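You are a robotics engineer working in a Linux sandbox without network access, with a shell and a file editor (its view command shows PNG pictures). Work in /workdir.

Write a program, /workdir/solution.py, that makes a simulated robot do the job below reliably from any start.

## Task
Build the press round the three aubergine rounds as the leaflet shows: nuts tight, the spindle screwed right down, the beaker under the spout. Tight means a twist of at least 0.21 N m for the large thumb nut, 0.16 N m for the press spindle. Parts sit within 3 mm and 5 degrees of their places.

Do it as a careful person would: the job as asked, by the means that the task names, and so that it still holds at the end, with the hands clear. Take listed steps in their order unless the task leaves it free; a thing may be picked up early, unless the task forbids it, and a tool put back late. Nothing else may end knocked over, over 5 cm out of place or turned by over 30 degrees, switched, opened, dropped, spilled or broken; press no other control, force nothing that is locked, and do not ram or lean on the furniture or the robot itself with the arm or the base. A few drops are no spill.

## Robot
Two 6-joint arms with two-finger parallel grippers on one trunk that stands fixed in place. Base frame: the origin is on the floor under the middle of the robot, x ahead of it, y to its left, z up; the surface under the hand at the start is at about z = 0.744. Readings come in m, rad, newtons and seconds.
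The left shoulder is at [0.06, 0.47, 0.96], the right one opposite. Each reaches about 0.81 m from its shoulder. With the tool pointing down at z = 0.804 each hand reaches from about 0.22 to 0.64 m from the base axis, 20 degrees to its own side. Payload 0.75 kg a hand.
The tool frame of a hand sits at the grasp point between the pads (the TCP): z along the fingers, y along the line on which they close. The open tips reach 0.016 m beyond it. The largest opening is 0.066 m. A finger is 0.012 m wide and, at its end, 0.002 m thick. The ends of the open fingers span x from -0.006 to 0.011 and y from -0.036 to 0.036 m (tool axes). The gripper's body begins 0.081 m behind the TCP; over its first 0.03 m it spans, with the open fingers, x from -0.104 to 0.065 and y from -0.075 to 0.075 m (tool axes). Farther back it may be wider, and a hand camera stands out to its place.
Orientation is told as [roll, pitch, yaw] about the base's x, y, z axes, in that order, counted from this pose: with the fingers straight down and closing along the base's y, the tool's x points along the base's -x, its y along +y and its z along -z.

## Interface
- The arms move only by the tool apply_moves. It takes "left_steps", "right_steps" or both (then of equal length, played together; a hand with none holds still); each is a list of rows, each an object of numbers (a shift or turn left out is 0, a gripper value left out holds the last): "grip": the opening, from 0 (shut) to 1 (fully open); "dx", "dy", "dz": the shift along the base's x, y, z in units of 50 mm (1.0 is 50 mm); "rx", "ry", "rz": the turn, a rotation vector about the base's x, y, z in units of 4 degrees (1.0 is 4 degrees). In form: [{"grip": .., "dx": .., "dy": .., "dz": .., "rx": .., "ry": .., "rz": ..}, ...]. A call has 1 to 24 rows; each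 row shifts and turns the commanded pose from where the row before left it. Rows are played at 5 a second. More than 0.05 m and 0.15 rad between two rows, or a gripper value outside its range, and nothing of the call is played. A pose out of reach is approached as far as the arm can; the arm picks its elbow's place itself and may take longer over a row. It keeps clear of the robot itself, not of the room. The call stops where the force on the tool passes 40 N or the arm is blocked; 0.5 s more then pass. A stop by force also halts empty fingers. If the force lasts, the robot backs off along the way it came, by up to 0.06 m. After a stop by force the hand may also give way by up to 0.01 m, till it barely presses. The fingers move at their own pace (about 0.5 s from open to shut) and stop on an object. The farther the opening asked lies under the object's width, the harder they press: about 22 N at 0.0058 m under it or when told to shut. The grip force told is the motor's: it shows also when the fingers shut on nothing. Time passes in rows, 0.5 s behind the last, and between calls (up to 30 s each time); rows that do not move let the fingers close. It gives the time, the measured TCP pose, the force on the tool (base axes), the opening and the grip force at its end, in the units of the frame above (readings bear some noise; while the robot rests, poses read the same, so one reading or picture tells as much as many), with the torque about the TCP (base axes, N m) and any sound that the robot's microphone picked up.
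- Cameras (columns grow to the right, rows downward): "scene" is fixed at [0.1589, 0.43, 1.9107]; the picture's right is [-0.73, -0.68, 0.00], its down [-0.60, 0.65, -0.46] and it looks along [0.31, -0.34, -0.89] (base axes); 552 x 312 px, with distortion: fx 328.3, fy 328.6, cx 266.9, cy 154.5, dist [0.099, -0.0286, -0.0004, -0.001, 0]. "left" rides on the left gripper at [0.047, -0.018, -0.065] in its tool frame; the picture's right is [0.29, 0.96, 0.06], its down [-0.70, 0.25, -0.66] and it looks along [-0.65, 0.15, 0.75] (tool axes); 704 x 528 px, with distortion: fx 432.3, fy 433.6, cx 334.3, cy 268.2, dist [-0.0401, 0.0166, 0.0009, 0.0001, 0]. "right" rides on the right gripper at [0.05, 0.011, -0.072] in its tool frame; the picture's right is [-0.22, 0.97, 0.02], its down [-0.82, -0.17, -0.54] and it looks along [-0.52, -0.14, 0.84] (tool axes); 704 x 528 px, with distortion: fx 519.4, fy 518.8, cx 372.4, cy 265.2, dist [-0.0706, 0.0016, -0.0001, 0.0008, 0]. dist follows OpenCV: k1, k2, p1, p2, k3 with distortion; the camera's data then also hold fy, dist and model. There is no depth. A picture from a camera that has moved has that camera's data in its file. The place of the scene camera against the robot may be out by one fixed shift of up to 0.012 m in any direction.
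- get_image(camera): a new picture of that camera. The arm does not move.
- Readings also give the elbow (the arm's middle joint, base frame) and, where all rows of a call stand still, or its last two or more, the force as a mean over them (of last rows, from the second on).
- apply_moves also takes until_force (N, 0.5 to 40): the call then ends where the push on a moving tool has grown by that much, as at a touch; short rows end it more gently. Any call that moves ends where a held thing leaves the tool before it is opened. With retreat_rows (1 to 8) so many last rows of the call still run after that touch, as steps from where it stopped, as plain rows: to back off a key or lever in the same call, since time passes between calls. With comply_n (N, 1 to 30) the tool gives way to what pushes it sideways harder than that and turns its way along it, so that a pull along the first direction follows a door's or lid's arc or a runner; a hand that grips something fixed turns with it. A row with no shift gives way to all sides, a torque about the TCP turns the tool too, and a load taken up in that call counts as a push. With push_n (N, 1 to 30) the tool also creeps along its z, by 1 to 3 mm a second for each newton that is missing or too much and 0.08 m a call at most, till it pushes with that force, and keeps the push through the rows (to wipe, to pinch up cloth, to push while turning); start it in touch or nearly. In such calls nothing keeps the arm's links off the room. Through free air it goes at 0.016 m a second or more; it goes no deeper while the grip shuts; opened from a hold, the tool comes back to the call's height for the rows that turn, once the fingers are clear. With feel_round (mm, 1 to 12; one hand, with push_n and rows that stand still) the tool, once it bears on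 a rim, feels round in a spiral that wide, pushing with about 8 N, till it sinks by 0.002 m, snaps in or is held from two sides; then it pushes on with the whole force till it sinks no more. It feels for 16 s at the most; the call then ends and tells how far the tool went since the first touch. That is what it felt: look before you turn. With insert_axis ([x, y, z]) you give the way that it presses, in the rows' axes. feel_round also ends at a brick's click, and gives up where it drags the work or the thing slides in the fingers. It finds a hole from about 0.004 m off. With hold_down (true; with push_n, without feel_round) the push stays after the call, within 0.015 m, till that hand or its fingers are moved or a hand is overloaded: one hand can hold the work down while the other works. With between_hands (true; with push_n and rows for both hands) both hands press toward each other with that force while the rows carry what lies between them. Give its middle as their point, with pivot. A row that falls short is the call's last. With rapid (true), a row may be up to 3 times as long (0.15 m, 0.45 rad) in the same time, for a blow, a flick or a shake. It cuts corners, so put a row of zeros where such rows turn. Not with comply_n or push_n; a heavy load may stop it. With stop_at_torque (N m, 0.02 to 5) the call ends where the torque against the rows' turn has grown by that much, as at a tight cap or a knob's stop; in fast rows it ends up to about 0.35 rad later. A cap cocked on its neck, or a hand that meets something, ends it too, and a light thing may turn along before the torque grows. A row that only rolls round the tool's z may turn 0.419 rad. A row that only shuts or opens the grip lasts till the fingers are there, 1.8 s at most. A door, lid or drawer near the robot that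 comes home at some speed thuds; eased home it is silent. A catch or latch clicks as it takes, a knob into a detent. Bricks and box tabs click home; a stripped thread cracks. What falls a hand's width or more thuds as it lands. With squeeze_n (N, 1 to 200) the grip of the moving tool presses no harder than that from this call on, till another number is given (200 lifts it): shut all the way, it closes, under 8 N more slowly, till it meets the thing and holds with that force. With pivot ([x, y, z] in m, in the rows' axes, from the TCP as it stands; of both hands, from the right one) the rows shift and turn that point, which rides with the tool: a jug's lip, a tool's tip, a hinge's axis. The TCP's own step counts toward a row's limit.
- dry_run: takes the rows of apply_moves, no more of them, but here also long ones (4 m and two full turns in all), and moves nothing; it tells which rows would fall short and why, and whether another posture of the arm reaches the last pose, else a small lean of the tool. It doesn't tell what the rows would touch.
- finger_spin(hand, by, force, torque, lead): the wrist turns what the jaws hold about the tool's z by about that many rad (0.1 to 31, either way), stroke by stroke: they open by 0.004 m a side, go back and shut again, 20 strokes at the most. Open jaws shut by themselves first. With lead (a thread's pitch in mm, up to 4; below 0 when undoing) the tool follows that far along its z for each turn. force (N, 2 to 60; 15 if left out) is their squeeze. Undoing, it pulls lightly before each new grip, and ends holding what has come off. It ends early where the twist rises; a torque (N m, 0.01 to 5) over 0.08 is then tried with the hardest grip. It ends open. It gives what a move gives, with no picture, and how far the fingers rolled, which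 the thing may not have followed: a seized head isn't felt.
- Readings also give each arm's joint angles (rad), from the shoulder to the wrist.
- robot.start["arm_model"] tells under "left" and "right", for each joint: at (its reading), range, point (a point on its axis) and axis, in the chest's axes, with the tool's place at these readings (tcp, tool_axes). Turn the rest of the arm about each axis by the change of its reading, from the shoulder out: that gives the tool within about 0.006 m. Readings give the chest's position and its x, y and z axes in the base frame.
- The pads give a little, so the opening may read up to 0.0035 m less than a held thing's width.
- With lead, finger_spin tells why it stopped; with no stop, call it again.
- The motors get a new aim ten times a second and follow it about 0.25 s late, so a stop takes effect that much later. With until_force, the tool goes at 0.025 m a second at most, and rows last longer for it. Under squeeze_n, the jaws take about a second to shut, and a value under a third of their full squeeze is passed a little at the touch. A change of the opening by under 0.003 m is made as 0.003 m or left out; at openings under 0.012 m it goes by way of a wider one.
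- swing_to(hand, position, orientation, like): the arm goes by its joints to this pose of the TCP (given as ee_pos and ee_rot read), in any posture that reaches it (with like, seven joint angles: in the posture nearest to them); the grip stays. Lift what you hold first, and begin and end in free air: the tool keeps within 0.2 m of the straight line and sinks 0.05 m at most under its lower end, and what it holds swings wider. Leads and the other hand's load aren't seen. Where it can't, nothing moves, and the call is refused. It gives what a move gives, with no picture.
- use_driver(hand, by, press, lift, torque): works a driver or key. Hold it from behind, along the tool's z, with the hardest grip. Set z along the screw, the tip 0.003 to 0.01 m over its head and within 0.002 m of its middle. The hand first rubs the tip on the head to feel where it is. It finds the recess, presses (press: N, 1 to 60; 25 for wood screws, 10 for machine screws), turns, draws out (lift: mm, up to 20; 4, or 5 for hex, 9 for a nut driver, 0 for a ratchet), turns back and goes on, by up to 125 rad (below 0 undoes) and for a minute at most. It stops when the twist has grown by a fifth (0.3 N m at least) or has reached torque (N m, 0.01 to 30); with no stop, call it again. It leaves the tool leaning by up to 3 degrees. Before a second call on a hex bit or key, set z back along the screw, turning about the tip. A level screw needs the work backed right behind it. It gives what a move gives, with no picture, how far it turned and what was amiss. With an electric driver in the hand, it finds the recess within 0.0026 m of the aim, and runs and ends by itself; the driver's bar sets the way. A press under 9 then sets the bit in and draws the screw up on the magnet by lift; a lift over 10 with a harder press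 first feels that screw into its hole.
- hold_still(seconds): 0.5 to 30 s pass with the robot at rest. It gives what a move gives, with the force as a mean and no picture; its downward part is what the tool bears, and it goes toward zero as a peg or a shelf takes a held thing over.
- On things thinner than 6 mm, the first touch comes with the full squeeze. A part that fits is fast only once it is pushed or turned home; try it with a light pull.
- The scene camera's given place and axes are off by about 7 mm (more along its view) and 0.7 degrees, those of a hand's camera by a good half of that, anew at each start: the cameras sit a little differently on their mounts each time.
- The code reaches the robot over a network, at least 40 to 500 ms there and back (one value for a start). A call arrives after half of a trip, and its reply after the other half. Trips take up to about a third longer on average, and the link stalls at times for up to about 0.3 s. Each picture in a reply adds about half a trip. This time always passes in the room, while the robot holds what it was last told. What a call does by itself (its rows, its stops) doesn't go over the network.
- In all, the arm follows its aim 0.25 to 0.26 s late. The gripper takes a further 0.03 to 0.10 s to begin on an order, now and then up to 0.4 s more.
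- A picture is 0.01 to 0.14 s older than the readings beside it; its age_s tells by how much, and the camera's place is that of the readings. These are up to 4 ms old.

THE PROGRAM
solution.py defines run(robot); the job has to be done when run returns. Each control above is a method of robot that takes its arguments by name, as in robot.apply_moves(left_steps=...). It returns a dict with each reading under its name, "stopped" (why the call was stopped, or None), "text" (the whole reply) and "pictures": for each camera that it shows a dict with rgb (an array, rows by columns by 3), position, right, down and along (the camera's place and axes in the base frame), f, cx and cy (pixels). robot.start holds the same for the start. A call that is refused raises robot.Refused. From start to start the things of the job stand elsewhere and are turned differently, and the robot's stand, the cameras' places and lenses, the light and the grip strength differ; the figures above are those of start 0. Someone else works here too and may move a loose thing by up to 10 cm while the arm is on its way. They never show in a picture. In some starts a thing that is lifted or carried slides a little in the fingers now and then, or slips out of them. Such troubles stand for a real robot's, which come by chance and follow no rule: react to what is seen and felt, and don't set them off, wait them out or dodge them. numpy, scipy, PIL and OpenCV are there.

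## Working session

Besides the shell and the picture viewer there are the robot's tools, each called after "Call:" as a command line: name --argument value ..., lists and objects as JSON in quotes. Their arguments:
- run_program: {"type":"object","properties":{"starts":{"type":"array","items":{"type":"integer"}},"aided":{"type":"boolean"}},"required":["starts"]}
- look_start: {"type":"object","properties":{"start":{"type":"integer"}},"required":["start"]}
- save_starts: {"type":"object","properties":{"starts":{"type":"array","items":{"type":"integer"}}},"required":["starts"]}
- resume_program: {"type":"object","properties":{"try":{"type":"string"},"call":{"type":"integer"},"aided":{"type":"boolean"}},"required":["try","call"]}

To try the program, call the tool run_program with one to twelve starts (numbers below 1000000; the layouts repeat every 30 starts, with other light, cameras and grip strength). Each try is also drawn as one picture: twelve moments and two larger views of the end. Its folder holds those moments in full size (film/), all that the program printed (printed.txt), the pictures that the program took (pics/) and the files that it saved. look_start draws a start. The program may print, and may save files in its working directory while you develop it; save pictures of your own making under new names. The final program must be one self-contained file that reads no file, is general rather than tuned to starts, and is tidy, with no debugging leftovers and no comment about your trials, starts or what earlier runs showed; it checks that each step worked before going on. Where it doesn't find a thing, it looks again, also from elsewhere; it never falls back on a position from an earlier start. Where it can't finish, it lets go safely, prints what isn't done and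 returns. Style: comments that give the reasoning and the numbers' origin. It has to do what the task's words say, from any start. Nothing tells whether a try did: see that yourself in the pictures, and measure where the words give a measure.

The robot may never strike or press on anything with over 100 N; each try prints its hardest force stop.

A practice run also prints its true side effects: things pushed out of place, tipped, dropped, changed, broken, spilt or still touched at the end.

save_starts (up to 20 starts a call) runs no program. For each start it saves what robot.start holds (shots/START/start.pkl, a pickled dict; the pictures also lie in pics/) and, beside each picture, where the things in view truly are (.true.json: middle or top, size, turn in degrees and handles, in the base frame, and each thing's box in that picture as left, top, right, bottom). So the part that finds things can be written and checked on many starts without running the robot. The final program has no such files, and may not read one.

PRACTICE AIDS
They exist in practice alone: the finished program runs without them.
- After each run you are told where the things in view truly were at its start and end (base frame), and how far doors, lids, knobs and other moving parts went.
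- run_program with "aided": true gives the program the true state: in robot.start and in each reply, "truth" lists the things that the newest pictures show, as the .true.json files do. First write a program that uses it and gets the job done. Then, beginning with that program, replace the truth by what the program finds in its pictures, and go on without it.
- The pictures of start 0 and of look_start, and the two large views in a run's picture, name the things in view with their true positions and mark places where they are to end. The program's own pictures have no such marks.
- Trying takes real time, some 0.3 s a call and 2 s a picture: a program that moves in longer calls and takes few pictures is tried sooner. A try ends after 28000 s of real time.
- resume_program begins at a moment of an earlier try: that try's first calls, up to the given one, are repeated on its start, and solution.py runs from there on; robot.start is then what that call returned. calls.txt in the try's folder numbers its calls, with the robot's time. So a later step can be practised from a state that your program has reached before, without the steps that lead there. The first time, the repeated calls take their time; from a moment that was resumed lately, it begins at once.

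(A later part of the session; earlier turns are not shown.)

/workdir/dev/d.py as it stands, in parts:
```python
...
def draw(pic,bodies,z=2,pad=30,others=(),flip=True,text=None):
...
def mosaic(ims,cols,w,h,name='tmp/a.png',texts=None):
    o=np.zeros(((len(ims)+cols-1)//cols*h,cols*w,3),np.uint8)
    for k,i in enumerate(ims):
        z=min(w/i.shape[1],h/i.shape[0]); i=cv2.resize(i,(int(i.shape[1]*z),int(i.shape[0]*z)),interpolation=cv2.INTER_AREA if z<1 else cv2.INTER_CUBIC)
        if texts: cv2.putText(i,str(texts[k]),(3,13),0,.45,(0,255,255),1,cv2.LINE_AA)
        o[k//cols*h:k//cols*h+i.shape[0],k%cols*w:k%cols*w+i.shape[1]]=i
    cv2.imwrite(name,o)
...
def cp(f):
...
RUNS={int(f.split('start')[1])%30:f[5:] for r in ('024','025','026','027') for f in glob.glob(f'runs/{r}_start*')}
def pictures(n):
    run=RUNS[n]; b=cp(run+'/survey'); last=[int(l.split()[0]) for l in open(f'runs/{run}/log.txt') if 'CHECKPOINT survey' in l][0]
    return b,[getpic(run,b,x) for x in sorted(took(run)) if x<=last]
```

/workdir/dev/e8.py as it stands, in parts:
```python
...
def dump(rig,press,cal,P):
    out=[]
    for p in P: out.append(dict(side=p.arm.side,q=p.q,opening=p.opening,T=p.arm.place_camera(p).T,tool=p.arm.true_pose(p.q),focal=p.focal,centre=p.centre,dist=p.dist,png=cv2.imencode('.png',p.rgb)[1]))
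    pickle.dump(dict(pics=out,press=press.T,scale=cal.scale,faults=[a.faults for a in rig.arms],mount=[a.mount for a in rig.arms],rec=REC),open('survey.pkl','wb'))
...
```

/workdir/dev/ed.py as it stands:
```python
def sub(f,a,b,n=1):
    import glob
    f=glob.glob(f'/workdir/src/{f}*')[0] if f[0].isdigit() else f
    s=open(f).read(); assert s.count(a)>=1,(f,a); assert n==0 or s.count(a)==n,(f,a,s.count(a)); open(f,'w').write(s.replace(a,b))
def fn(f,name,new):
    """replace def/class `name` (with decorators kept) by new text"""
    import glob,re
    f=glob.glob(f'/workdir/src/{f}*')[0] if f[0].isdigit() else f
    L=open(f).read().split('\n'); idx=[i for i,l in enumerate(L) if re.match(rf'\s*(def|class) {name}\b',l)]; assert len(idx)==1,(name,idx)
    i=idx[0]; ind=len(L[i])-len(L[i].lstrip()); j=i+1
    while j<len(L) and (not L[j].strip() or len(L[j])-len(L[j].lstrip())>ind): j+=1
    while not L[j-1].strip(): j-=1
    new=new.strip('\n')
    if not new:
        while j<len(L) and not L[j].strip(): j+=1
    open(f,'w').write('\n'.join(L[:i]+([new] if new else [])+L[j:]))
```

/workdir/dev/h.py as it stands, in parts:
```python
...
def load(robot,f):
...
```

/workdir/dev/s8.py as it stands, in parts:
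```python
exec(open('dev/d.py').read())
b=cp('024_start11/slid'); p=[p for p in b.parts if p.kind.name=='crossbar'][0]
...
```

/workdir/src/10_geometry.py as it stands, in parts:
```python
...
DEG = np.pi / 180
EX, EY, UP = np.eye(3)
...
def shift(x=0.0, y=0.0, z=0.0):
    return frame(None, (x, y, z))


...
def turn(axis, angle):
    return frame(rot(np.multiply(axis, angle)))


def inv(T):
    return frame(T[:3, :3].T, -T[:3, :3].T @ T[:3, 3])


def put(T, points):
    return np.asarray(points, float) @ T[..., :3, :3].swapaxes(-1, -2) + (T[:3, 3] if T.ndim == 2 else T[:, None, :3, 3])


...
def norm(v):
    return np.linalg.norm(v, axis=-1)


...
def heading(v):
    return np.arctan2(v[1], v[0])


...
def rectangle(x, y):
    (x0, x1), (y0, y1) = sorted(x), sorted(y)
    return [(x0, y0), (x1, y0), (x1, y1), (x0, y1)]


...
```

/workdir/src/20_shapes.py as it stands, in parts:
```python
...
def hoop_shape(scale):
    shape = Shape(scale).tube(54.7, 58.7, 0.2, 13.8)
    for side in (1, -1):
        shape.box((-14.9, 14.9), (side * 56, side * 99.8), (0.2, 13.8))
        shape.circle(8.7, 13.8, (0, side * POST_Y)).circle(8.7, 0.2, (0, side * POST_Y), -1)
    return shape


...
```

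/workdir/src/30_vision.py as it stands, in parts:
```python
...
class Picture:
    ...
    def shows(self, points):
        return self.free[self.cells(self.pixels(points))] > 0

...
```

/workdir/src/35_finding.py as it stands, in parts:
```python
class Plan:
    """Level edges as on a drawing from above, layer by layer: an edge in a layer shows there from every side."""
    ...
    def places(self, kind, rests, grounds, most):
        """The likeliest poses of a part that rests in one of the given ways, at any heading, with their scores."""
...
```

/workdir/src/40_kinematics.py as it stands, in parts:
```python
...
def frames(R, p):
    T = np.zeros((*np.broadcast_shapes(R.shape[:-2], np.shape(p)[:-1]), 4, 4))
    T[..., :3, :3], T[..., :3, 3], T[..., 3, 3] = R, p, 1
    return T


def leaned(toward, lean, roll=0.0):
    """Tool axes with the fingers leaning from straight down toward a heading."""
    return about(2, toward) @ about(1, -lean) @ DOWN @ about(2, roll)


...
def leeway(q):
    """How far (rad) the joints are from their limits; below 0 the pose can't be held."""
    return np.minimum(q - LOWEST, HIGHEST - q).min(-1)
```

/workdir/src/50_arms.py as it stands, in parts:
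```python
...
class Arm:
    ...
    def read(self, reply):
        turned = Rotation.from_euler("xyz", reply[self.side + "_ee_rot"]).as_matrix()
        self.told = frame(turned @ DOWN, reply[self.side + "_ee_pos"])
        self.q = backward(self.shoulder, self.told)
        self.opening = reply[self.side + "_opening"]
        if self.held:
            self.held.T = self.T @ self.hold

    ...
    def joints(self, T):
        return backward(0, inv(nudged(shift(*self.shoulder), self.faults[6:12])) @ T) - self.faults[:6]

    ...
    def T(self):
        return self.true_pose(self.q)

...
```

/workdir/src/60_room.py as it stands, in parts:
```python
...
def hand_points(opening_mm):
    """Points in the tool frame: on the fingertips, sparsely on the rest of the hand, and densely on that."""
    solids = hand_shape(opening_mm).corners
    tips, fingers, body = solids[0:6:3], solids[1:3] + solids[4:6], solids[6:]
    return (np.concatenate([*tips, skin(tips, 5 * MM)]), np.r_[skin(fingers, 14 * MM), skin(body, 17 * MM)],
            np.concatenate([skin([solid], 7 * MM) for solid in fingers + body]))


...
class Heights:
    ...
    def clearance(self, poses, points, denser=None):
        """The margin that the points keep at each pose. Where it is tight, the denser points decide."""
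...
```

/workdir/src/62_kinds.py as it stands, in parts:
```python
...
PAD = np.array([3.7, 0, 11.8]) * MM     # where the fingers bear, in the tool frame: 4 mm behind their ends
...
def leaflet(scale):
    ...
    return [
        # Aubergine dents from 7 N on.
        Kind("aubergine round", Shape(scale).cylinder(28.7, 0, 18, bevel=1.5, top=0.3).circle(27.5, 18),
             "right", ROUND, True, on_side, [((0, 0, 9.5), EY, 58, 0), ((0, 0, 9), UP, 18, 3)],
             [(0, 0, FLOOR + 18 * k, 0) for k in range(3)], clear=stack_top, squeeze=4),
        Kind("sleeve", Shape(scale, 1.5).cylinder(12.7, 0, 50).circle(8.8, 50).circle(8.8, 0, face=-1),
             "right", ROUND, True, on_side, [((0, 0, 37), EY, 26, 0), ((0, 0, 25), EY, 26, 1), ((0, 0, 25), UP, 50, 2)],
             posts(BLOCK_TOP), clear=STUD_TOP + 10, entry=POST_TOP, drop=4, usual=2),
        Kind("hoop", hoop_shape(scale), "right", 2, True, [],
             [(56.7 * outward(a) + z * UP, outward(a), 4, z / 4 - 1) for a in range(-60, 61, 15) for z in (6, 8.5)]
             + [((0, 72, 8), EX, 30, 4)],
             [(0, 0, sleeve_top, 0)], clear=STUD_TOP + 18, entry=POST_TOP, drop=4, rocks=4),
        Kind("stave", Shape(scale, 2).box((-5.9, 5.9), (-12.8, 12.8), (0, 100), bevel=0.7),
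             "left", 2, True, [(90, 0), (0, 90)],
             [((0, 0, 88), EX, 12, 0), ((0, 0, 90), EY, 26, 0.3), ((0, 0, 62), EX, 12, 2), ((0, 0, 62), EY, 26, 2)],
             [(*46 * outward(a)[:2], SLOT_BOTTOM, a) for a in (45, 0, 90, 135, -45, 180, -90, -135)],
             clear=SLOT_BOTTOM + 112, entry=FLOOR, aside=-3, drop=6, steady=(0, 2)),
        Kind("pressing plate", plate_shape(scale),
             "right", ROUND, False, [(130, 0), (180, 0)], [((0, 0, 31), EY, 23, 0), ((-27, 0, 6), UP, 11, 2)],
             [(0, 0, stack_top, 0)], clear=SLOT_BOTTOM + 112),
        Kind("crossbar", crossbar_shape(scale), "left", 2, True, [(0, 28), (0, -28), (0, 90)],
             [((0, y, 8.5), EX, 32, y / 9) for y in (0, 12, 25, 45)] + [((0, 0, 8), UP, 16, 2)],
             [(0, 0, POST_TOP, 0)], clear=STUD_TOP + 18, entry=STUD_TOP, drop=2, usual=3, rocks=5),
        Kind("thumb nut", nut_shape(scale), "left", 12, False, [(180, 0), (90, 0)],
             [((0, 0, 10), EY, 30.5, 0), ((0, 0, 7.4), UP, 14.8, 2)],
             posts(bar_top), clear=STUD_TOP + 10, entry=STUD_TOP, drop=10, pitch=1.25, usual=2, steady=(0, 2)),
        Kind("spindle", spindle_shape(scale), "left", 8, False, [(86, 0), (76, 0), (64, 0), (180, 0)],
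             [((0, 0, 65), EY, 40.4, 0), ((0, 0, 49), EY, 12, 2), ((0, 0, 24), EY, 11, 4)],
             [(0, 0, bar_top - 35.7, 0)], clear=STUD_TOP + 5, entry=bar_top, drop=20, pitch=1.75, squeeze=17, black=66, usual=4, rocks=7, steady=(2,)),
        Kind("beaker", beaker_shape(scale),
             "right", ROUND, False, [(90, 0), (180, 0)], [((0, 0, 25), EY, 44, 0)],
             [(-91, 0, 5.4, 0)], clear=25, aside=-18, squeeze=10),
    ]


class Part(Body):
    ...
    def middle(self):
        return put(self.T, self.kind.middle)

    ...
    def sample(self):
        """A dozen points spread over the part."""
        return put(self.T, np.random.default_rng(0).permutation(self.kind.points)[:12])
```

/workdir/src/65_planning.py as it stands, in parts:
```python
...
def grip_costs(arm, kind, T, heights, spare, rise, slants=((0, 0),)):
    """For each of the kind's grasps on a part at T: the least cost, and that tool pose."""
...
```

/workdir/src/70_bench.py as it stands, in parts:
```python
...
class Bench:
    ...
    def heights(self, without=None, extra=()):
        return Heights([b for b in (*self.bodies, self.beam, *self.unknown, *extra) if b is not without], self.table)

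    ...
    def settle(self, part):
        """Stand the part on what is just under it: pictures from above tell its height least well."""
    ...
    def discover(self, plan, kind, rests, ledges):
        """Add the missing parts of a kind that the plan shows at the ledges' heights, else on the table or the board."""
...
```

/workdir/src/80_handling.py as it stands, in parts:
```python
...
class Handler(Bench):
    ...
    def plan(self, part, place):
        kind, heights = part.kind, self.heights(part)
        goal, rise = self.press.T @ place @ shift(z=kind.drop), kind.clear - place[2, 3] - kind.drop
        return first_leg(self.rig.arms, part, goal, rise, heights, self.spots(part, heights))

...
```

```bash
cd /workdir && cat > tmp/e.py <<'E'
exec(open('dev/ed.py').read())
sub('62','''12, False, [(180, 0), (90, 0)],''','''12, False, [(90, 0), (180, 0), (25, 0), (45, 0)],''')
sub('62','pitch=1.25, usual=2, steady=(0, 2)','pitch=1.25, usual=5, rocks=6, steady=(0, 1, 2)')
sub('62','[(86, 0), (76, 0), (64, 0), (180, 0)]','[(91, 0), (76, 0), (62, 0), (180, 0)]')
sub('62','''hoop_shape(scale), "right", 2, True, [],''','''hoop_shape(scale), "right", 2, True, [(0, 10), (0, -10), (6, 0), (-6, 0)],''')
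E
python tmp/e.py; cat > dev/s10.py <<'E'
exec(open('dev/d.py').read())
np.set_printoptions(precision=3)
ims=[];tx=[];out={}
for n in (4,7,11,16,17,21,26,28):
    b,P=pictures(n); P=[q for q in P if q.arm.side=='left']; s=b.board.shape.mm
    k=b.kinds[6]; b.parts=[p for p in b.parts if p.kind is not k]
    corners = put(b.board.T, [(*p, 0) for p in rectangle((-0.19, 0.31), (0.06, 0.6))])
    b.discover(Plan(P,corners.min(0)[:2], corners.max(0)[:2]),k,k.rests[:k.usual],())
    ns=[p for p in b.parts if p.kind is k]; out[n]=[p.T for p in ns]
    p=max(ns,key=lambda p:norm(p.middle-b.rig.left.shoulder))
    print(n,p.middle,'board',np.round(put(inv(b.board.T),p.middle)/s),'axis',p.T[:3,2],'d',[round(float(norm((p.middle-a.shoulder)[:2])),3) for a in b.rig.arms])
    for q in sorted([q for q in P if q.shows(p.sample()).mean()>.8],key=lambda q:norm(q.eye-p.middle))[:2]: ims.append(draw(q,[p],4,22,[b.board])); tx.append(n)
pickle.dump(out,open('tmp/nuts.pkl','wb'))
mosaic(ims,8,190,190,texts=tx)
E
python dev/s10.py
```

```text
thumb nut [1.163 1.093 0.572 0.53  0.52  0.484 0.443 0.424]
4 [ 0.641 -0.012  0.764] board [121.  89.   7.] axis [-0.006 -0.005  1.   ] d [0.755, 0.74]
thumb nut [1.077 0.94  0.518 0.444 0.432 0.407 0.399 0.39 ]
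7 [0.669 0.098 0.754] board [149. 144.   7.] axis [ 0.013 -0.002  1.   ] d [0.714, 0.833]
thumb nut [1.04  0.819 0.624 0.536 0.514 0.453 0.423 0.374]
11 [0.71  0.192 0.769] board [139. 151.   7.] axis [0.011 0.002 1.   ] d [0.707, 0.927]
thumb nut [1.088 1.028 0.566 0.537 0.534 0.52  0.437 0.433]
16 [0.768 0.366 0.747] board [213. 254.  -2.] axis [ 0.361 -0.012  0.933] d [0.716, 1.096]
thumb nut [1.094 0.986 0.493 0.44  0.378 0.359 0.306 0.294]
17 [0.721 0.234 0.763] board [189. 214.   7.] axis [ 0.01  -0.003  1.   ] d [0.702, 0.965]
thumb nut [0.982 0.772 0.592 0.505 0.414 0.397 0.38  0.377]
21 [0.598 0.25  0.76 ] board [ 94. 247.   7.] axis [0.    0.006 1.   ] d [0.581, 0.899]
thumb nut [1.18  1.169 0.605 0.597 0.548 0.475 0.398 0.365]
26 [0.767 0.322 0.756] board [211. 324.  -2.] axis [ 0.369 -0.026  0.929] d [0.723, 1.062]
thumb nut [1.081 0.726 0.714 0.411 0.404 0.4   0.36  0.298]
28 [0.745 0.301 0.739] board [212. 251.  -5.] axis [-0.006  0.037  0.999] d [0.705, 1.031]
```

View /workdir/tmp/a.png

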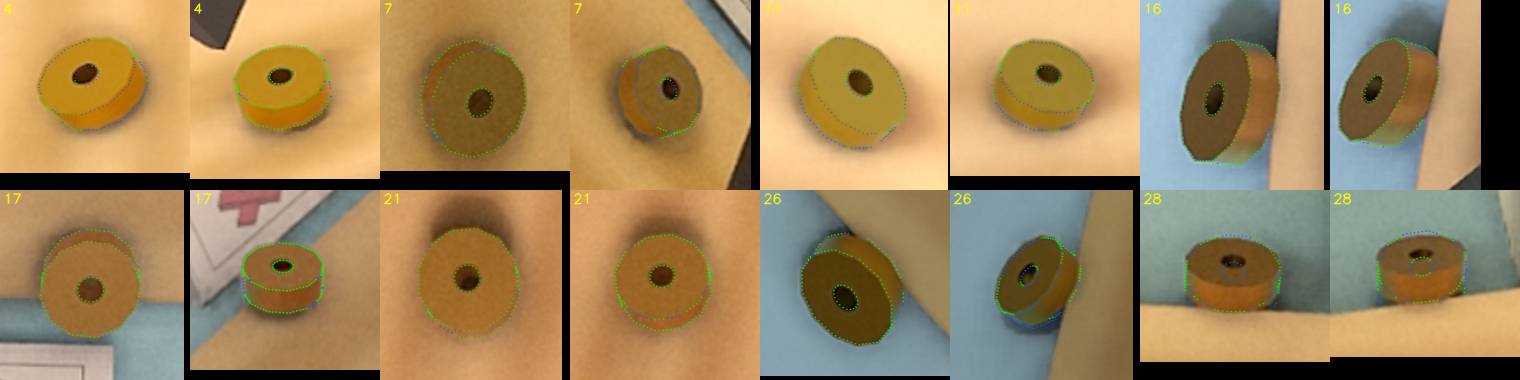

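```bash
cd /workdir && cat > dev/s11.py <<'E'
exec(open('dev/d.py').read())
np.set_printoptions(precision=3)
N=pickle.load(open('tmp/nuts.pkl','rb'))
for n in N:
    b=cp(RUNS[n]+'/survey'); s=b.board.shape.mm; k=b.kinds[6]; home=b.press.T
    b.parts=[p for p in b.parts if p.kind is not k]+[Part(k,T) for T in N[n]]; start=list(b.parts)
    for p in b.parts[-2:]:
        if n!=4 and put(inv(b.board.T),p.middle)[0]<200*s: continue
        b.settle(p); out=[]
        for stage in range(3):
            b.press.T=home if stage==0 else b.board.T@shift(-92*s,15*s)@turn(UP,10*DEG); b.parts=list(start)
            if stage==2:
                b.parts=[q for q in start if q.kind.pitch]
                for kk in b.kinds[:6]:
                    for pl in kk.places: q=Part(kk,b.press.T@pl); q.place=pl; b.parts.append(q)
            H=b.heights(p); r=[grip_costs(a,k,p.T,H,5,.025,SLANTS) for a in b.rig.arms]; out.append([round(float(c.min()),1) for c,_ in r])
        c,T=r[0]; leg=b.plan(p,k.places[0])
        print(n,np.round(put(inv(b.board.T),p.middle)/s),'axis',p.T[:3,2],'d',[round(float(norm((p.middle-a.shoulder)[:2])),3) for a in b.rig.arms],out,T[c.argmin()][:3,2],round(leg.cost,1),leg.spot is not None)
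E
python dev/s11.py
```

```text
4 [160. 259.   7.] axis [0.001 0.003 1.   ] d [0.712, 0.88] [[99.0, 99.0], [99.0, 99.0], [99.0, 99.0]] [ 0.129 -0.019  0.991] 99.1 False
4 [121.  89.   7.] axis [-0.006 -0.005  1.   ] d [0.755, 0.74] [[99.0, 99.0], [99.0, 99.0], [99.0, 99.0]] [0.123 0.017 0.992] 99.1 False
7 [211. 337.  -2.] axis [ 0.37  -0.007  0.929] d [0.699, 1.004] [[16.6, 99.0], [16.6, 99.0], [16.6, 99.0]] [ 0.524 -0.074 -0.849] 17.4 False
16 [213. 254.  -2.] axis [ 0.361 -0.012  0.933] d [0.716, 1.096] [[99.0, 99.0], [99.0, 99.0], [35.0, 99.0]] [ 0.623 -0.223 -0.75 ] 36.0 False
17 [212. 350.  -2.] axis [ 0.358 -0.011  0.934] d [0.693, 1.076] [[9.0, 99.0], [9.0, 99.0], [9.0, 99.0]] [ 0.529  0.073 -0.845] 9.8 False
26 [211. 324.  -2.] axis [ 0.369 -0.026  0.929] d [0.723, 1.062] [[99.0, 99.0], [99.0, 99.0], [99.0, 99.0]] [0.356 0.104 0.928] 99.0 False
28 [212. 251.  -5.] axis [-0.006  0.037  0.999] d [0.705, 1.031] [[99.0, 99.0], [99.0, 99.0], [99.0, 99.0]] [0.125 0.041 0.991] 99.0 False
```

```bash
cd /workdir && python - <<'E'
exec(open('dev/ed.py').read())
sub('62','[((0, 0, 10), EY, 30.5, 0), ','[((0, 0, 10), EY, 30.5, 0), ((0, 0, 13.5), EY, 30.5, 4), ')
E
python dev/s11.py; cat > dev/s12.py <<'E'
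exec(open('dev/d.py').read())
np.set_printoptions(precision=2)
N=pickle.load(open('tmp/nuts.pkl','rb'))
for n,i in ((4,0),(4,1),(16,None),(26,None)):
    b=cp(RUNS[n]+'/survey'); s=b.board.shape.mm; k=b.kinds[6]
    b.parts=[p for p in b.parts if p.kind is b.kinds[7]]+[Part(k,T) for T in N[n]]
    p=b.parts[-2+i] if i is not None else max(b.parts[-2:],key=lambda p:p.middle[0]); b.press.T=b.board.T@shift(-92*s,15*s)@turn(UP,10*DEG); H=b.heights(p)
    for arm in b.rig.arms:
        g=np.array(list(itertools.product(np.degrees(heading(p.middle-arm.shoulder))+np.arange(-50,51,5),np.arange(20,70,2.),np.arange(-180,180,15))))
        R=leaned(*(g.T*DEG)); T=frames(R,put(p.T,[0,0,12*s])-R@PAD); ok=leeway(arm.joints(T))>0
        if not ok.any(): continue
        g,T=g[ok],T[ok]; m=H.clearance(T,hand_points(39)[2]); t=H.clearance(T,hand_points(39)[0])
        print(n,arm.side,ok.sum(),'min lean',g[:,1].min(),[(np.round(g[j]).tolist(),int(m[j]),int(t[j])) for j in np.argsort(-np.minimum(m,3*t+1)+3*abs(T[:,2,1]))[:4]])
E
python dev/s12.py
```

```text
4 [160. 259.   7.] axis [0.001 0.003 1.   ] d [0.712, 0.88] [[99.0, 99.0], [99.0, 99.0], [26.3, 99.0]] [ 0.76   0.057 -0.647] 34.8 False
4 [121.  89.   7.] axis [-0.006 -0.005  1.   ] d [0.755, 0.74] [[99.0, 99.0], [99.0, 15.7], [99.0, 15.7]] [0.123 0.017 0.992] 24.5 False
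7 [211. 337.  -2.] axis [ 0.37  -0.007  0.929] d [0.699, 1.004] [[7.6, 99.0], [7.6, 99.0], [7.6, 99.0]] [ 0.623 -0.059 -0.78 ] 16.6 False
16 [213. 254.  -2.] axis [ 0.361 -0.012  0.933] d [0.716, 1.096] [[99.0, 99.0], [99.0, 99.0], [23.3, 99.0]] [ 0.683 -0.086 -0.725] 32.3 False
17 [212. 350.  -2.] axis [ 0.358 -0.011  0.934] d [0.693, 1.076] [[6.4, 99.0], [6.4, 99.0], [6.4, 99.0]] [ 0.529  0.073 -0.845] 9.8 False
26 [211. 324.  -2.] axis [ 0.369 -0.026  0.929] d [0.723, 1.062] [[99.0, 99.0], [99.0, 99.0], [99.0, 99.0]] [0.356 0.104 0.928] 99.0 False
28 [212. 251.  -5.] axis [-0.006  0.037  0.999] d [0.705, 1.031] [[4.8, 99.0], [4.8, 99.0], [4.8, 99.0]] [ 0.613 -0.01  -0.79 ] 13.2 False
4 left 2733 min lean 34.0 [([-57.0, 50.0, 0.0], -1, 3), ([3.0, 68.0, 0.0], -1, 3), ([3.0, 64.0, 0.0], -1, 3), ([3.0, 66.0, 0.0], -1, 3)]
4 right 361 min lean 48.0 [([38.0, 50.0, 0.0], 3, 3), ([33.0, 52.0, 0.0], 0, 3), ([38.0, 52.0, 0.0], 0, 3), ([43.0, 52.0, 0.0], 0, 3)]
16 left 1202 min lean 40.0 [([-13.0, 40.0, -180.0], 1, 1), ([-18.0, 42.0, -180.0], 0, 0), ([-13.0, 42.0, -180.0], 0, 0), ([-3.0, 46.0, 0.0], -1, 0)]
26 left 995 min lean 42.0 [([-2.0, 46.0, 0.0], -1, 0), ([-2.0, 48.0, 0.0], -1, 0), ([-2.0, 52.0, 0.0], -1, 0), ([-2.0, 50.0, 0.0], -1, 0)]
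```

```bash
cd /workdir && ls && wc -l src/*.py dev/*.py && cat build.sh
```

```text
build.sh
dev
pics
runs
shots
solution.py
src
start0
tile.py
tmp
   224 src/10_geometry.py
   114 src/20_shapes.py
   235 src/30_vision.py
    82 src/35_finding.py
    78 src/40_kinematics.py
   260 src/50_arms.py
   191 src/60_room.py
   141 src/62_kinds.py
   117 src/65_planning.py
   234 src/70_bench.py
   273 src/80_handling.py
   105 src/90_job.py
   123 dev/d.py
    33 dev/e1.py
    39 dev/e2.py
    22 dev/e3.py
    42 dev/e4.py
    60 dev/e5.py
    72 dev/e6.py
    26 dev/e7.py
    52 dev/e8.py
    16 dev/ed.py
    28 dev/f1.py
    60 dev/h.py
     1 dev/k.py
    37 dev/k1.py
    34 dev/k2.py
    30 dev/k3.py
    38 dev/l1.py
    15 dev/l2.py
    22 dev/l3.py
    12 dev/leaf.py
    27 dev/m1.py
    49 dev/m2.py
    23 dev/p1.py
    14 dev/p2.py
    30 dev/p3.py
    27 dev/p4.py
    25 dev/parts.py
    15 dev/plot.py
    18 dev/q1.py
    16 dev/q2.py
    13 dev/q3.py
    13 dev/q4.py
     3 dev/r0.py
    19 dev/r1.py
    40 dev/r2.py
    25 dev/r3.py
    14 dev/s1.py
    14 dev/s10.py
    18 dev/s11.py
    13 dev/s12.py
    14 dev/s2.py
    24 dev/s3.py
    11 dev/s4.py
    11 dev/s5.py
    12 dev/s6.py
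    16 dev/s7.py
     4 dev/s8.py
    16 dev/s9.py
     4 dev/t.py
    11 dev/th.py
   155 dev/v0.py
    12 dev/vw.py
    52 dev/x0.py
  3574 total
#!/bin/bash
# ./build.sh [extra dev files...]
cd /workdir; python - "$@" <<'P'
import sys,glob
open('solution.py','w').write('\n\n\n'.join(open(f).read().strip('\n') for f in sorted(glob.glob('src/*.py'))+sys.argv[1:])+'\n')
compile(open('solution.py').read(),'solution.py','exec')
P
wc -l solution.py
```

```bash
cd /workdir && cat src/00* src/10_geometry.py src/20_shapes.py
```

```text
import itertools
from functools import cache, cached_property, lru_cache

import cv2
import numpy as np
from scipy.sparse.csgraph import dijkstra
from scipy.spatial import cKDTree
from scipy.spatial.transform import Rotation

MM = 0.001
DEG = np.pi / 180
EX, EY, UP = np.eye(3)


# ---------------------------------------------------------------- geometry

def frame(R=None, p=(0, 0, 0)):
    T = np.eye(4)
    if R is not None:
        T[:3, :3] = R
    T[:3, 3] = p
    return T


def shift(x=0.0, y=0.0, z=0.0):
    return frame(None, (x, y, z))


def rot(v):
    return cv2.Rodrigues(np.array(v, float))[0]


def rotvec(R):
    return Rotation.from_matrix(R[:3, :3]).as_rotvec()


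def turn(axis, angle):
    return frame(rot(np.multiply(axis, angle)))


def inv(T):
    return frame(T[:3, :3].T, -T[:3, :3].T @ T[:3, 3])


def put(T, points):
    return np.asarray(points, float) @ T[..., :3, :3].swapaxes(-1, -2) + (T[:3, 3] if T.ndim == 2 else T[:, None, :3, 3])


def nudged(T, x):
    """T shifted by x[:3] and turned by x[3:] about its own origin, in the outer axes."""
    return frame(rot(x[3:6]) @ T[:3, :3], T[:3, 3] + x[:3])


def gap(A, B):
    """The nudge that takes B to A."""
    return np.r_[A[:3, 3] - B[:3, 3], rotvec(A[:3, :3] @ B[:3, :3].T)]


def norm(v):
    return np.linalg.norm(v, axis=-1)


def unit(v):
    return v / (np.linalg.norm(v, axis=-1, keepdims=True) + 1e-12)


def dot(a, b):
    return (a * b).sum(-1, keepdims=True)


def heading(v):
    return np.arctan2(v[1], v[0])


def wrap(angle, period=2 * np.pi):
    return (angle + period / 2) % period - period / 2


def angle_between(a, b):
    return np.arctan2(norm(np.cross(a, b)), a @ b)


def ngon(n, apothem):
    a = (np.arange(n) - 0.5) * 2 * np.pi / n
    return np.c_[np.cos(a), np.sin(a)] * apothem / np.cos(np.pi / n)


def rectangle(x, y):
    (x0, x1), (y0, y1) = sorted(x), sorted(y)
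    return [(x0, y0), (x1, y0), (x1, y1), (x0, y1)]


class Shape:
    """Convex solids and the edges that a camera sees of them. Built in mm, kept in m."""

    def __init__(self, scale=1.0, step=2.5):
        self.mm = scale * MM
        self.step = step
        self.rows = np.zeros((0, 15))
        self.solids = []
        self.corners = []

    def count(self, length):
        return max(1, round(length / self.step))

    def _add(self, points, tangent, face_a, face_b, bevel, radius, weight):
        n = len(points)
        axes = [np.broadcast_to(v, (n, 3)) for v in (tangent, face_a, face_b)]
        rest = np.tile([bevel * self.mm, radius * self.mm, weight], (n, 1))
        self.rows = np.r_[self.rows, np.hstack([points * self.mm, *axes, rest])]

    def line(self, a, b, face_a=UP, face_b=UP, bevel=0, weight=1, radius=0):
        a, b = np.array(a, float), np.array(b, float)
        n = self.count(norm(b - a))
        points = a + np.outer((np.arange(n) + 0.5) / n, b - a)
        self._add(points, unit(b - a), face_a, face_b, bevel, radius, weight)
        return self

    def circle(self, r, z, at=(0, 0), face=1, wall=0, bevel=0, weight=1):
        """A round edge of an upper (face 1) or lower face; its wall looks out (1), in (-1) or isn't seen."""
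        n = max(20, self.count(2 * np.pi * r))
        a = np.arange(n) * 2 * np.pi / n
        out = np.c_[np.cos(a), np.sin(a), 0 * a]
        self._add(out * r + [*at, z], np.cross(UP, out), UP * face, out * wall if wall else UP * face,
                  bevel, 0, weight)
        return self

    def loft(self, low, high, bevel=0, top=1, foot=1, sides=1):
        """The solid between two level polygons; top, foot and sides weigh its edges."""
        low, high = np.array(low, float), np.array(high, float)
        walls = unit(np.cross(np.roll(low, -1, 0) - low, high - low))
        offsets = np.r_[dot(walls, low)[:, 0], high[0, 2], -low[0, 2]]
        self.solids.append(np.c_[np.r_[walls, [UP, -UP]], offsets * self.mm])
        self.corners.append(np.r_[low, high] * self.mm)
        for i in range(len(low)):
            if top:
                self.line(high[i - 1], high[i], UP, walls[i - 1], bevel, top)
            if foot:
                self.line(low[i - 1], low[i], -UP, walls[i - 1], bevel, foot)
            if sides:
                self.line(low[i], high[i], walls[i - 1], walls[i], bevel, sides)
        return self

    def prism(self, outline, z0, z1, **edges):
        return self.loft([(*p, z0) for p in outline], [(*p, z1) for p in outline], **edges)

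    def box(self, x, y, z, **edges):
        return self.prism(rectangle(x, y), *z, **edges)

    def block(self, x, y, z):
        return self.box(x, y, z, top=0, foot=0, sides=0)

    def cylinder(self, r, z0, z1, at=(0, 0), bevel=0, top=1, foot=1, sides=1):
        self.prism(ngon(16, r * 0.99) + at, z0, z1, top=0, foot=0, sides=0)
        if top:
            self.circle(r, z1, at, 1, 1, bevel, top)
        if foot:
            self.circle(r, z0, at, -1, 1, bevel, foot)
        if sides:
            for side in (1, -1):
                self.line([*at, z0], [*at, z1], weight=sides, radius=side * r)
        return self

    def tube(self, inside, outside, z0, z1, at=(0, 0), corners=20):
        inner, outer = ngon(corners, inside) + at, ngon(corners, outside * 0.995) + at
        for k in range(corners):
            self.prism([inner[k - 1], outer[k - 1], outer[k], inner[k]], z0, z1, top=0, foot=0, sides=0)
        for z, face in ((z0, -1), (z1, 1)):
            self.circle(outside, z, at, face, wall=1).circle(inside, z, at, face, wall=-1)
        return self

    def join(self, other, T, weight=1.0):
        R = T[:3, :3]
        rows = other.rows.copy()
        rows[:, :12] = (rows[:, :12].reshape(-1, 3) @ R.T).reshape(-1, 12)
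        rows[:, :3] += T[:3, 3]
        rows[:, 14] *= weight
        self.rows = np.r_[self.rows, rows[rows[:, 14] > 0]]
        for planes, corners in zip(other.solids, other.corners):
            normals = planes[:, :3] @ R.T
            self.solids.append(np.c_[normals, planes[:, 3] + normals @ T[:3, 3]])
            self.corners.append(put(T, corners))
        return self

    def edges(self, eye):
        """Edge points as seen from eye, their tangents and weights (0 where they face away)."""
        P, T, A, B = (self.rows[:, i:i + 3] for i in (0, 3, 6, 9))
        bevel, radius = self.rows[:, 12:13], self.rows[:, 13:14]
        sight = eye - P
        sees_a, sees_b = dot(sight, A) > 0, dot(sight, B) > 0
        across = sight - T * dot(sight, T)
        far = norm(across)[:, None] + 1e-9
        aside = np.cross(T, across) / far
        # A rounded edge shows its middle as a crease, but its grazing line as an outline.
        middle = unit(A + B)
        out = np.where(sees_a & sees_b, middle, aside * np.sign(dot(aside, middle)))
        P = P + bevel * (out - (A + B) / (1 + dot(A, B)))
        # The outline of a round wall is where the sight grazes it.
        k = np.clip(radius / far, -0.99, 0.99)
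        P = P + radius * (aside * np.sqrt(1 - k * k) + across / far * k)
        soft = sees_a & sees_b & (bevel > 0.8 * MM)
        weight = (sees_a | sees_b | (radius != 0)) * np.where(soft, 0.25, 1.0)
        return P, T, weight[:, 0] * self.rows[:, 14]

    def hides(self, points, eye, grow):
        """Which of the points lie behind this shape, grown by so much, as seen from eye."""
        hidden = np.zeros(len(points), bool)
        ray = unit(points - eye)
        for planes, corners in zip(self.solids, self.corners):
            middle = corners.mean(0)
            reach = norm(corners - middle).max() + abs(grow)
            near = np.flatnonzero((middle - eye) @ (middle - eye) - (ray @ (middle - eye)) ** 2 < reach ** 2)
            if len(near):
                a = points[near] @ planes[:, :3].T - planes[:, 3] - grow
                b = eye @ planes[:, :3].T - planes[:, 3] - grow
                t = a / (a - b + 1e-12)
                enter = np.where(a > 0, np.where(b > 0, 2, t), 0).max(1)
                leave = np.where((a <= 0) & (b > 0), t, 1).min(1)
                hidden[near] |= enter < leave
        return hidden

    def holds(self, points):
        """Which of the points lie inside this shape."""
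        return np.any([(points @ planes[:, :3].T < planes[:, 3]).all(-1) for planes in self.solids], 0)
# ---------------------------------------------------------------- the things
# Sizes are in mm, measured in pictures of a full-size kit; all parts of a kit share one scale.

class Body:
    def __init__(self, shape, T):
        self.shape, self.T = shape, T


POST_Y, POST_TOP, STUD_TOP = 85, 190, 228
BLOCK_TOP, SLOT_BOTTOM, FLOOR = 64, 59, 73.9


def base_shape(scale):
    """The origin is under the middle of the foot, the spout points along -x."""
    shape = Shape(scale, 3)
    shape.box((-61.8, 61.8), (-99.8, 99.8), (2.5, 10.4), bevel=2)
    shape.box((-119.1, -61), (-29.7, 29.7), (2.5, 5.4), bevel=1)
    shape.cylinder(27, 10.4, 49.4, top=0, foot=0, sides=0)
    shape.cylinder(65.9, 49.4, 70, bevel=1).circle(62.6, 70)
    shape.prism(ngon(8, 56.8), 70, FLOOR, foot=0, sides=0)
    shape.box((-78, -64), (-7.9, 7.9), (50.3, 57.8), bevel=1.5)
    for k in range(8):
        slot = put(turn(UP, k * np.pi / 4), [(*p, FLOOR) for p in rectangle((39.45, 52.6), (-13.55, 13.55))])
        for i in range(4):
            shape.line(slot[i - 1], slot[i])
    for side in (1, -1):
        shape.box((-15.7, 15.7), (side * 69, side * 99.4), (10.4, BLOCK_TOP), bevel=1.5, foot=0.2, top=0.5)
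        shape.cylinder(7.9, BLOCK_TOP, POST_TOP, (0, side * POST_Y), bevel=1, foot=0)
        shape.cylinder(3.75, POST_TOP, STUD_TOP, (0, side * POST_Y), bevel=1, foot=0)
    return shape


BOARD = 12


def board_shape(scale):
    """The board with its racks, pegs and stand, and the leaflet behind it. The origin is the press's place."""
    shape = Shape(scale, 5).box((-139.3, 199.7), (-439.2, 439.2), (-BOARD, 0), bevel=1.5, foot=0.3)
    for x in (-91.6, -23.5):
        for side in (1, -1):
            shape.box((x + side * 7.2, x + side * 14.7), (158.8, 380.1), (0, 16))
        shape.block((x - 7, x + 7), (146.6, 165), (0, 16)).block((x - 7, x + 7), (374, 392.3), (0, 16))
    for y in (-344.4, -404.4):
        shape.cylinder(7.1, 0, 13.6, (5.2, y))
    shape.tube(6.7, 16.7, 0, 38.6, (140.7, 344.6), 12)
    low, high = ([(*p, z) for p in rectangle(x, (-218, 218))] for x, z in (((215, 400), -BOARD), ((325, 400), 305)))
    return shape.loft(low, high, top=0, foot=0, sides=0)


def hoop_shape(scale):
    shape = Shape(scale).tube(54.7, 58.7, 0.2, 13.8)
    for side in (1, -1):
        shape.box((-14.9, 14.9), (side * 56, side * 99.8), (0.2, 13.8))
        shape.circle(8.7, 13.8, (0, side * POST_Y)).circle(8.7, 0.2, (0, side * POST_Y), -1)
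    return shape


def plate_shape(scale):
    shape = Shape(scale, 2).cylinder(36.8, 0, 11.8, bevel=0.7, foot=0).circle(36.8, 1.5, face=-1, wall=1)
    return shape.cylinder(11.4, 11.8, 40.4, bevel=0.7, foot=0.5)


def crossbar_shape(scale):
    shape = Shape(scale).box((-15.9, 15.9), (-103, 103), (0.1, 15.9))
    for (z, face), (y, r) in itertools.product(((15.9, 1), (0.1, -1)), ((0, 6.6), (POST_Y, 4.5), (-POST_Y, 4.5))):
        shape.circle(r, z, (0, y), face)
    return shape


def nut_shape(scale):
    shape = Shape(scale, 1.5).prism(ngon(12, 15.5), 4.8, 14.8, sides=0).cylinder(9.3, 0, 4.8, top=0)
    for side in (1, -1):
        shape.line((0, 0, 4.8), (0, 0, 14.8), radius=15.8 * side)
    return shape.circle(4.1, 14.8).circle(4.1, 0, face=-1)


def spindle_shape(scale):
    shape = Shape(scale, 1.5).cylinder(5.65, 0, 35.8, bevel=1, top=0).cylinder(9.95, 35.8, 39.4)
    shape.cylinder(6, 39.4, 59.2, top=0.5, foot=0.5)
    a, b, c, d = ([(*p, z) for p in ngon(8, r)] for r, z in ((18.4, 59.2), (20.3, 61.1), (20.3, 71.2), (18.4, 73.1)))
    return shape.loft(a, b, 0.9, top=0, sides=0).loft(b, c, 0.9).loft(c, d, 0.9, foot=0, sides=0)


def beaker_shape(scale):
    return Shape(scale, 2).cylinder(22.2, 0, 37.4, bevel=1, foot=0).circle(21.6, 2.4, face=-1, wall=1).circle(18.8, 37.4)


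def finger_section(z, x0, x1, inner, outer, taper):
    return [(x0, inner, z), (x1, inner, z), (x1 - taper, outer, z), (x0 + taper, outer, z)]


def fingers_shape(opening):
    """Both fingers in the tool frame. Only their ends bear edges: these show the camera where it sits."""
    tip = finger_section(15.8, -1.6, 8.95, 0.27, 0.4, 0)
    pad = finger_section(-10, -9.9, 17.1, 2.3, 12.8, 3.5)
    knuckle = finger_section(-42, -22, 29, 3, 31, 5)
    root = finger_section(-70, -24, 29, 3, 42, 3)
    finger = Shape(step=1).loft(pad, tip, foot=0)
    finger.loft(knuckle, pad, top=0, foot=0, sides=0).loft(root, knuckle, top=0, foot=0, sides=0)
    out = shift(y=opening / 2)
    return Shape(step=1).join(finger, out).join(finger, np.diag([1.0, -1, 1, 1]) @ out)


@cache
def hand_shape(opening_mm):
    """The fingers, their carriages and rail, the bracket, the camera and the wrist."""
    shape, span = fingers_shape(opening_mm * MM), opening_mm / 2 + 42
    shape.block((-26, 30), (-span, span), (-80, -68)).block((-30, 32), (-76, 76), (-100, -80))
    shape.block((-106, -20), (-25, 25), (-138, -90)).block((28, 68), (-32, 32), (-105, -55))
    return shape.block((-32, 36), (-36, 36), (-225, -100))


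def forearm_shape():
    return Shape().block((-40, 300), (-38, 38), (-35, 35))cat: 'src/00*': No such file or directory
```

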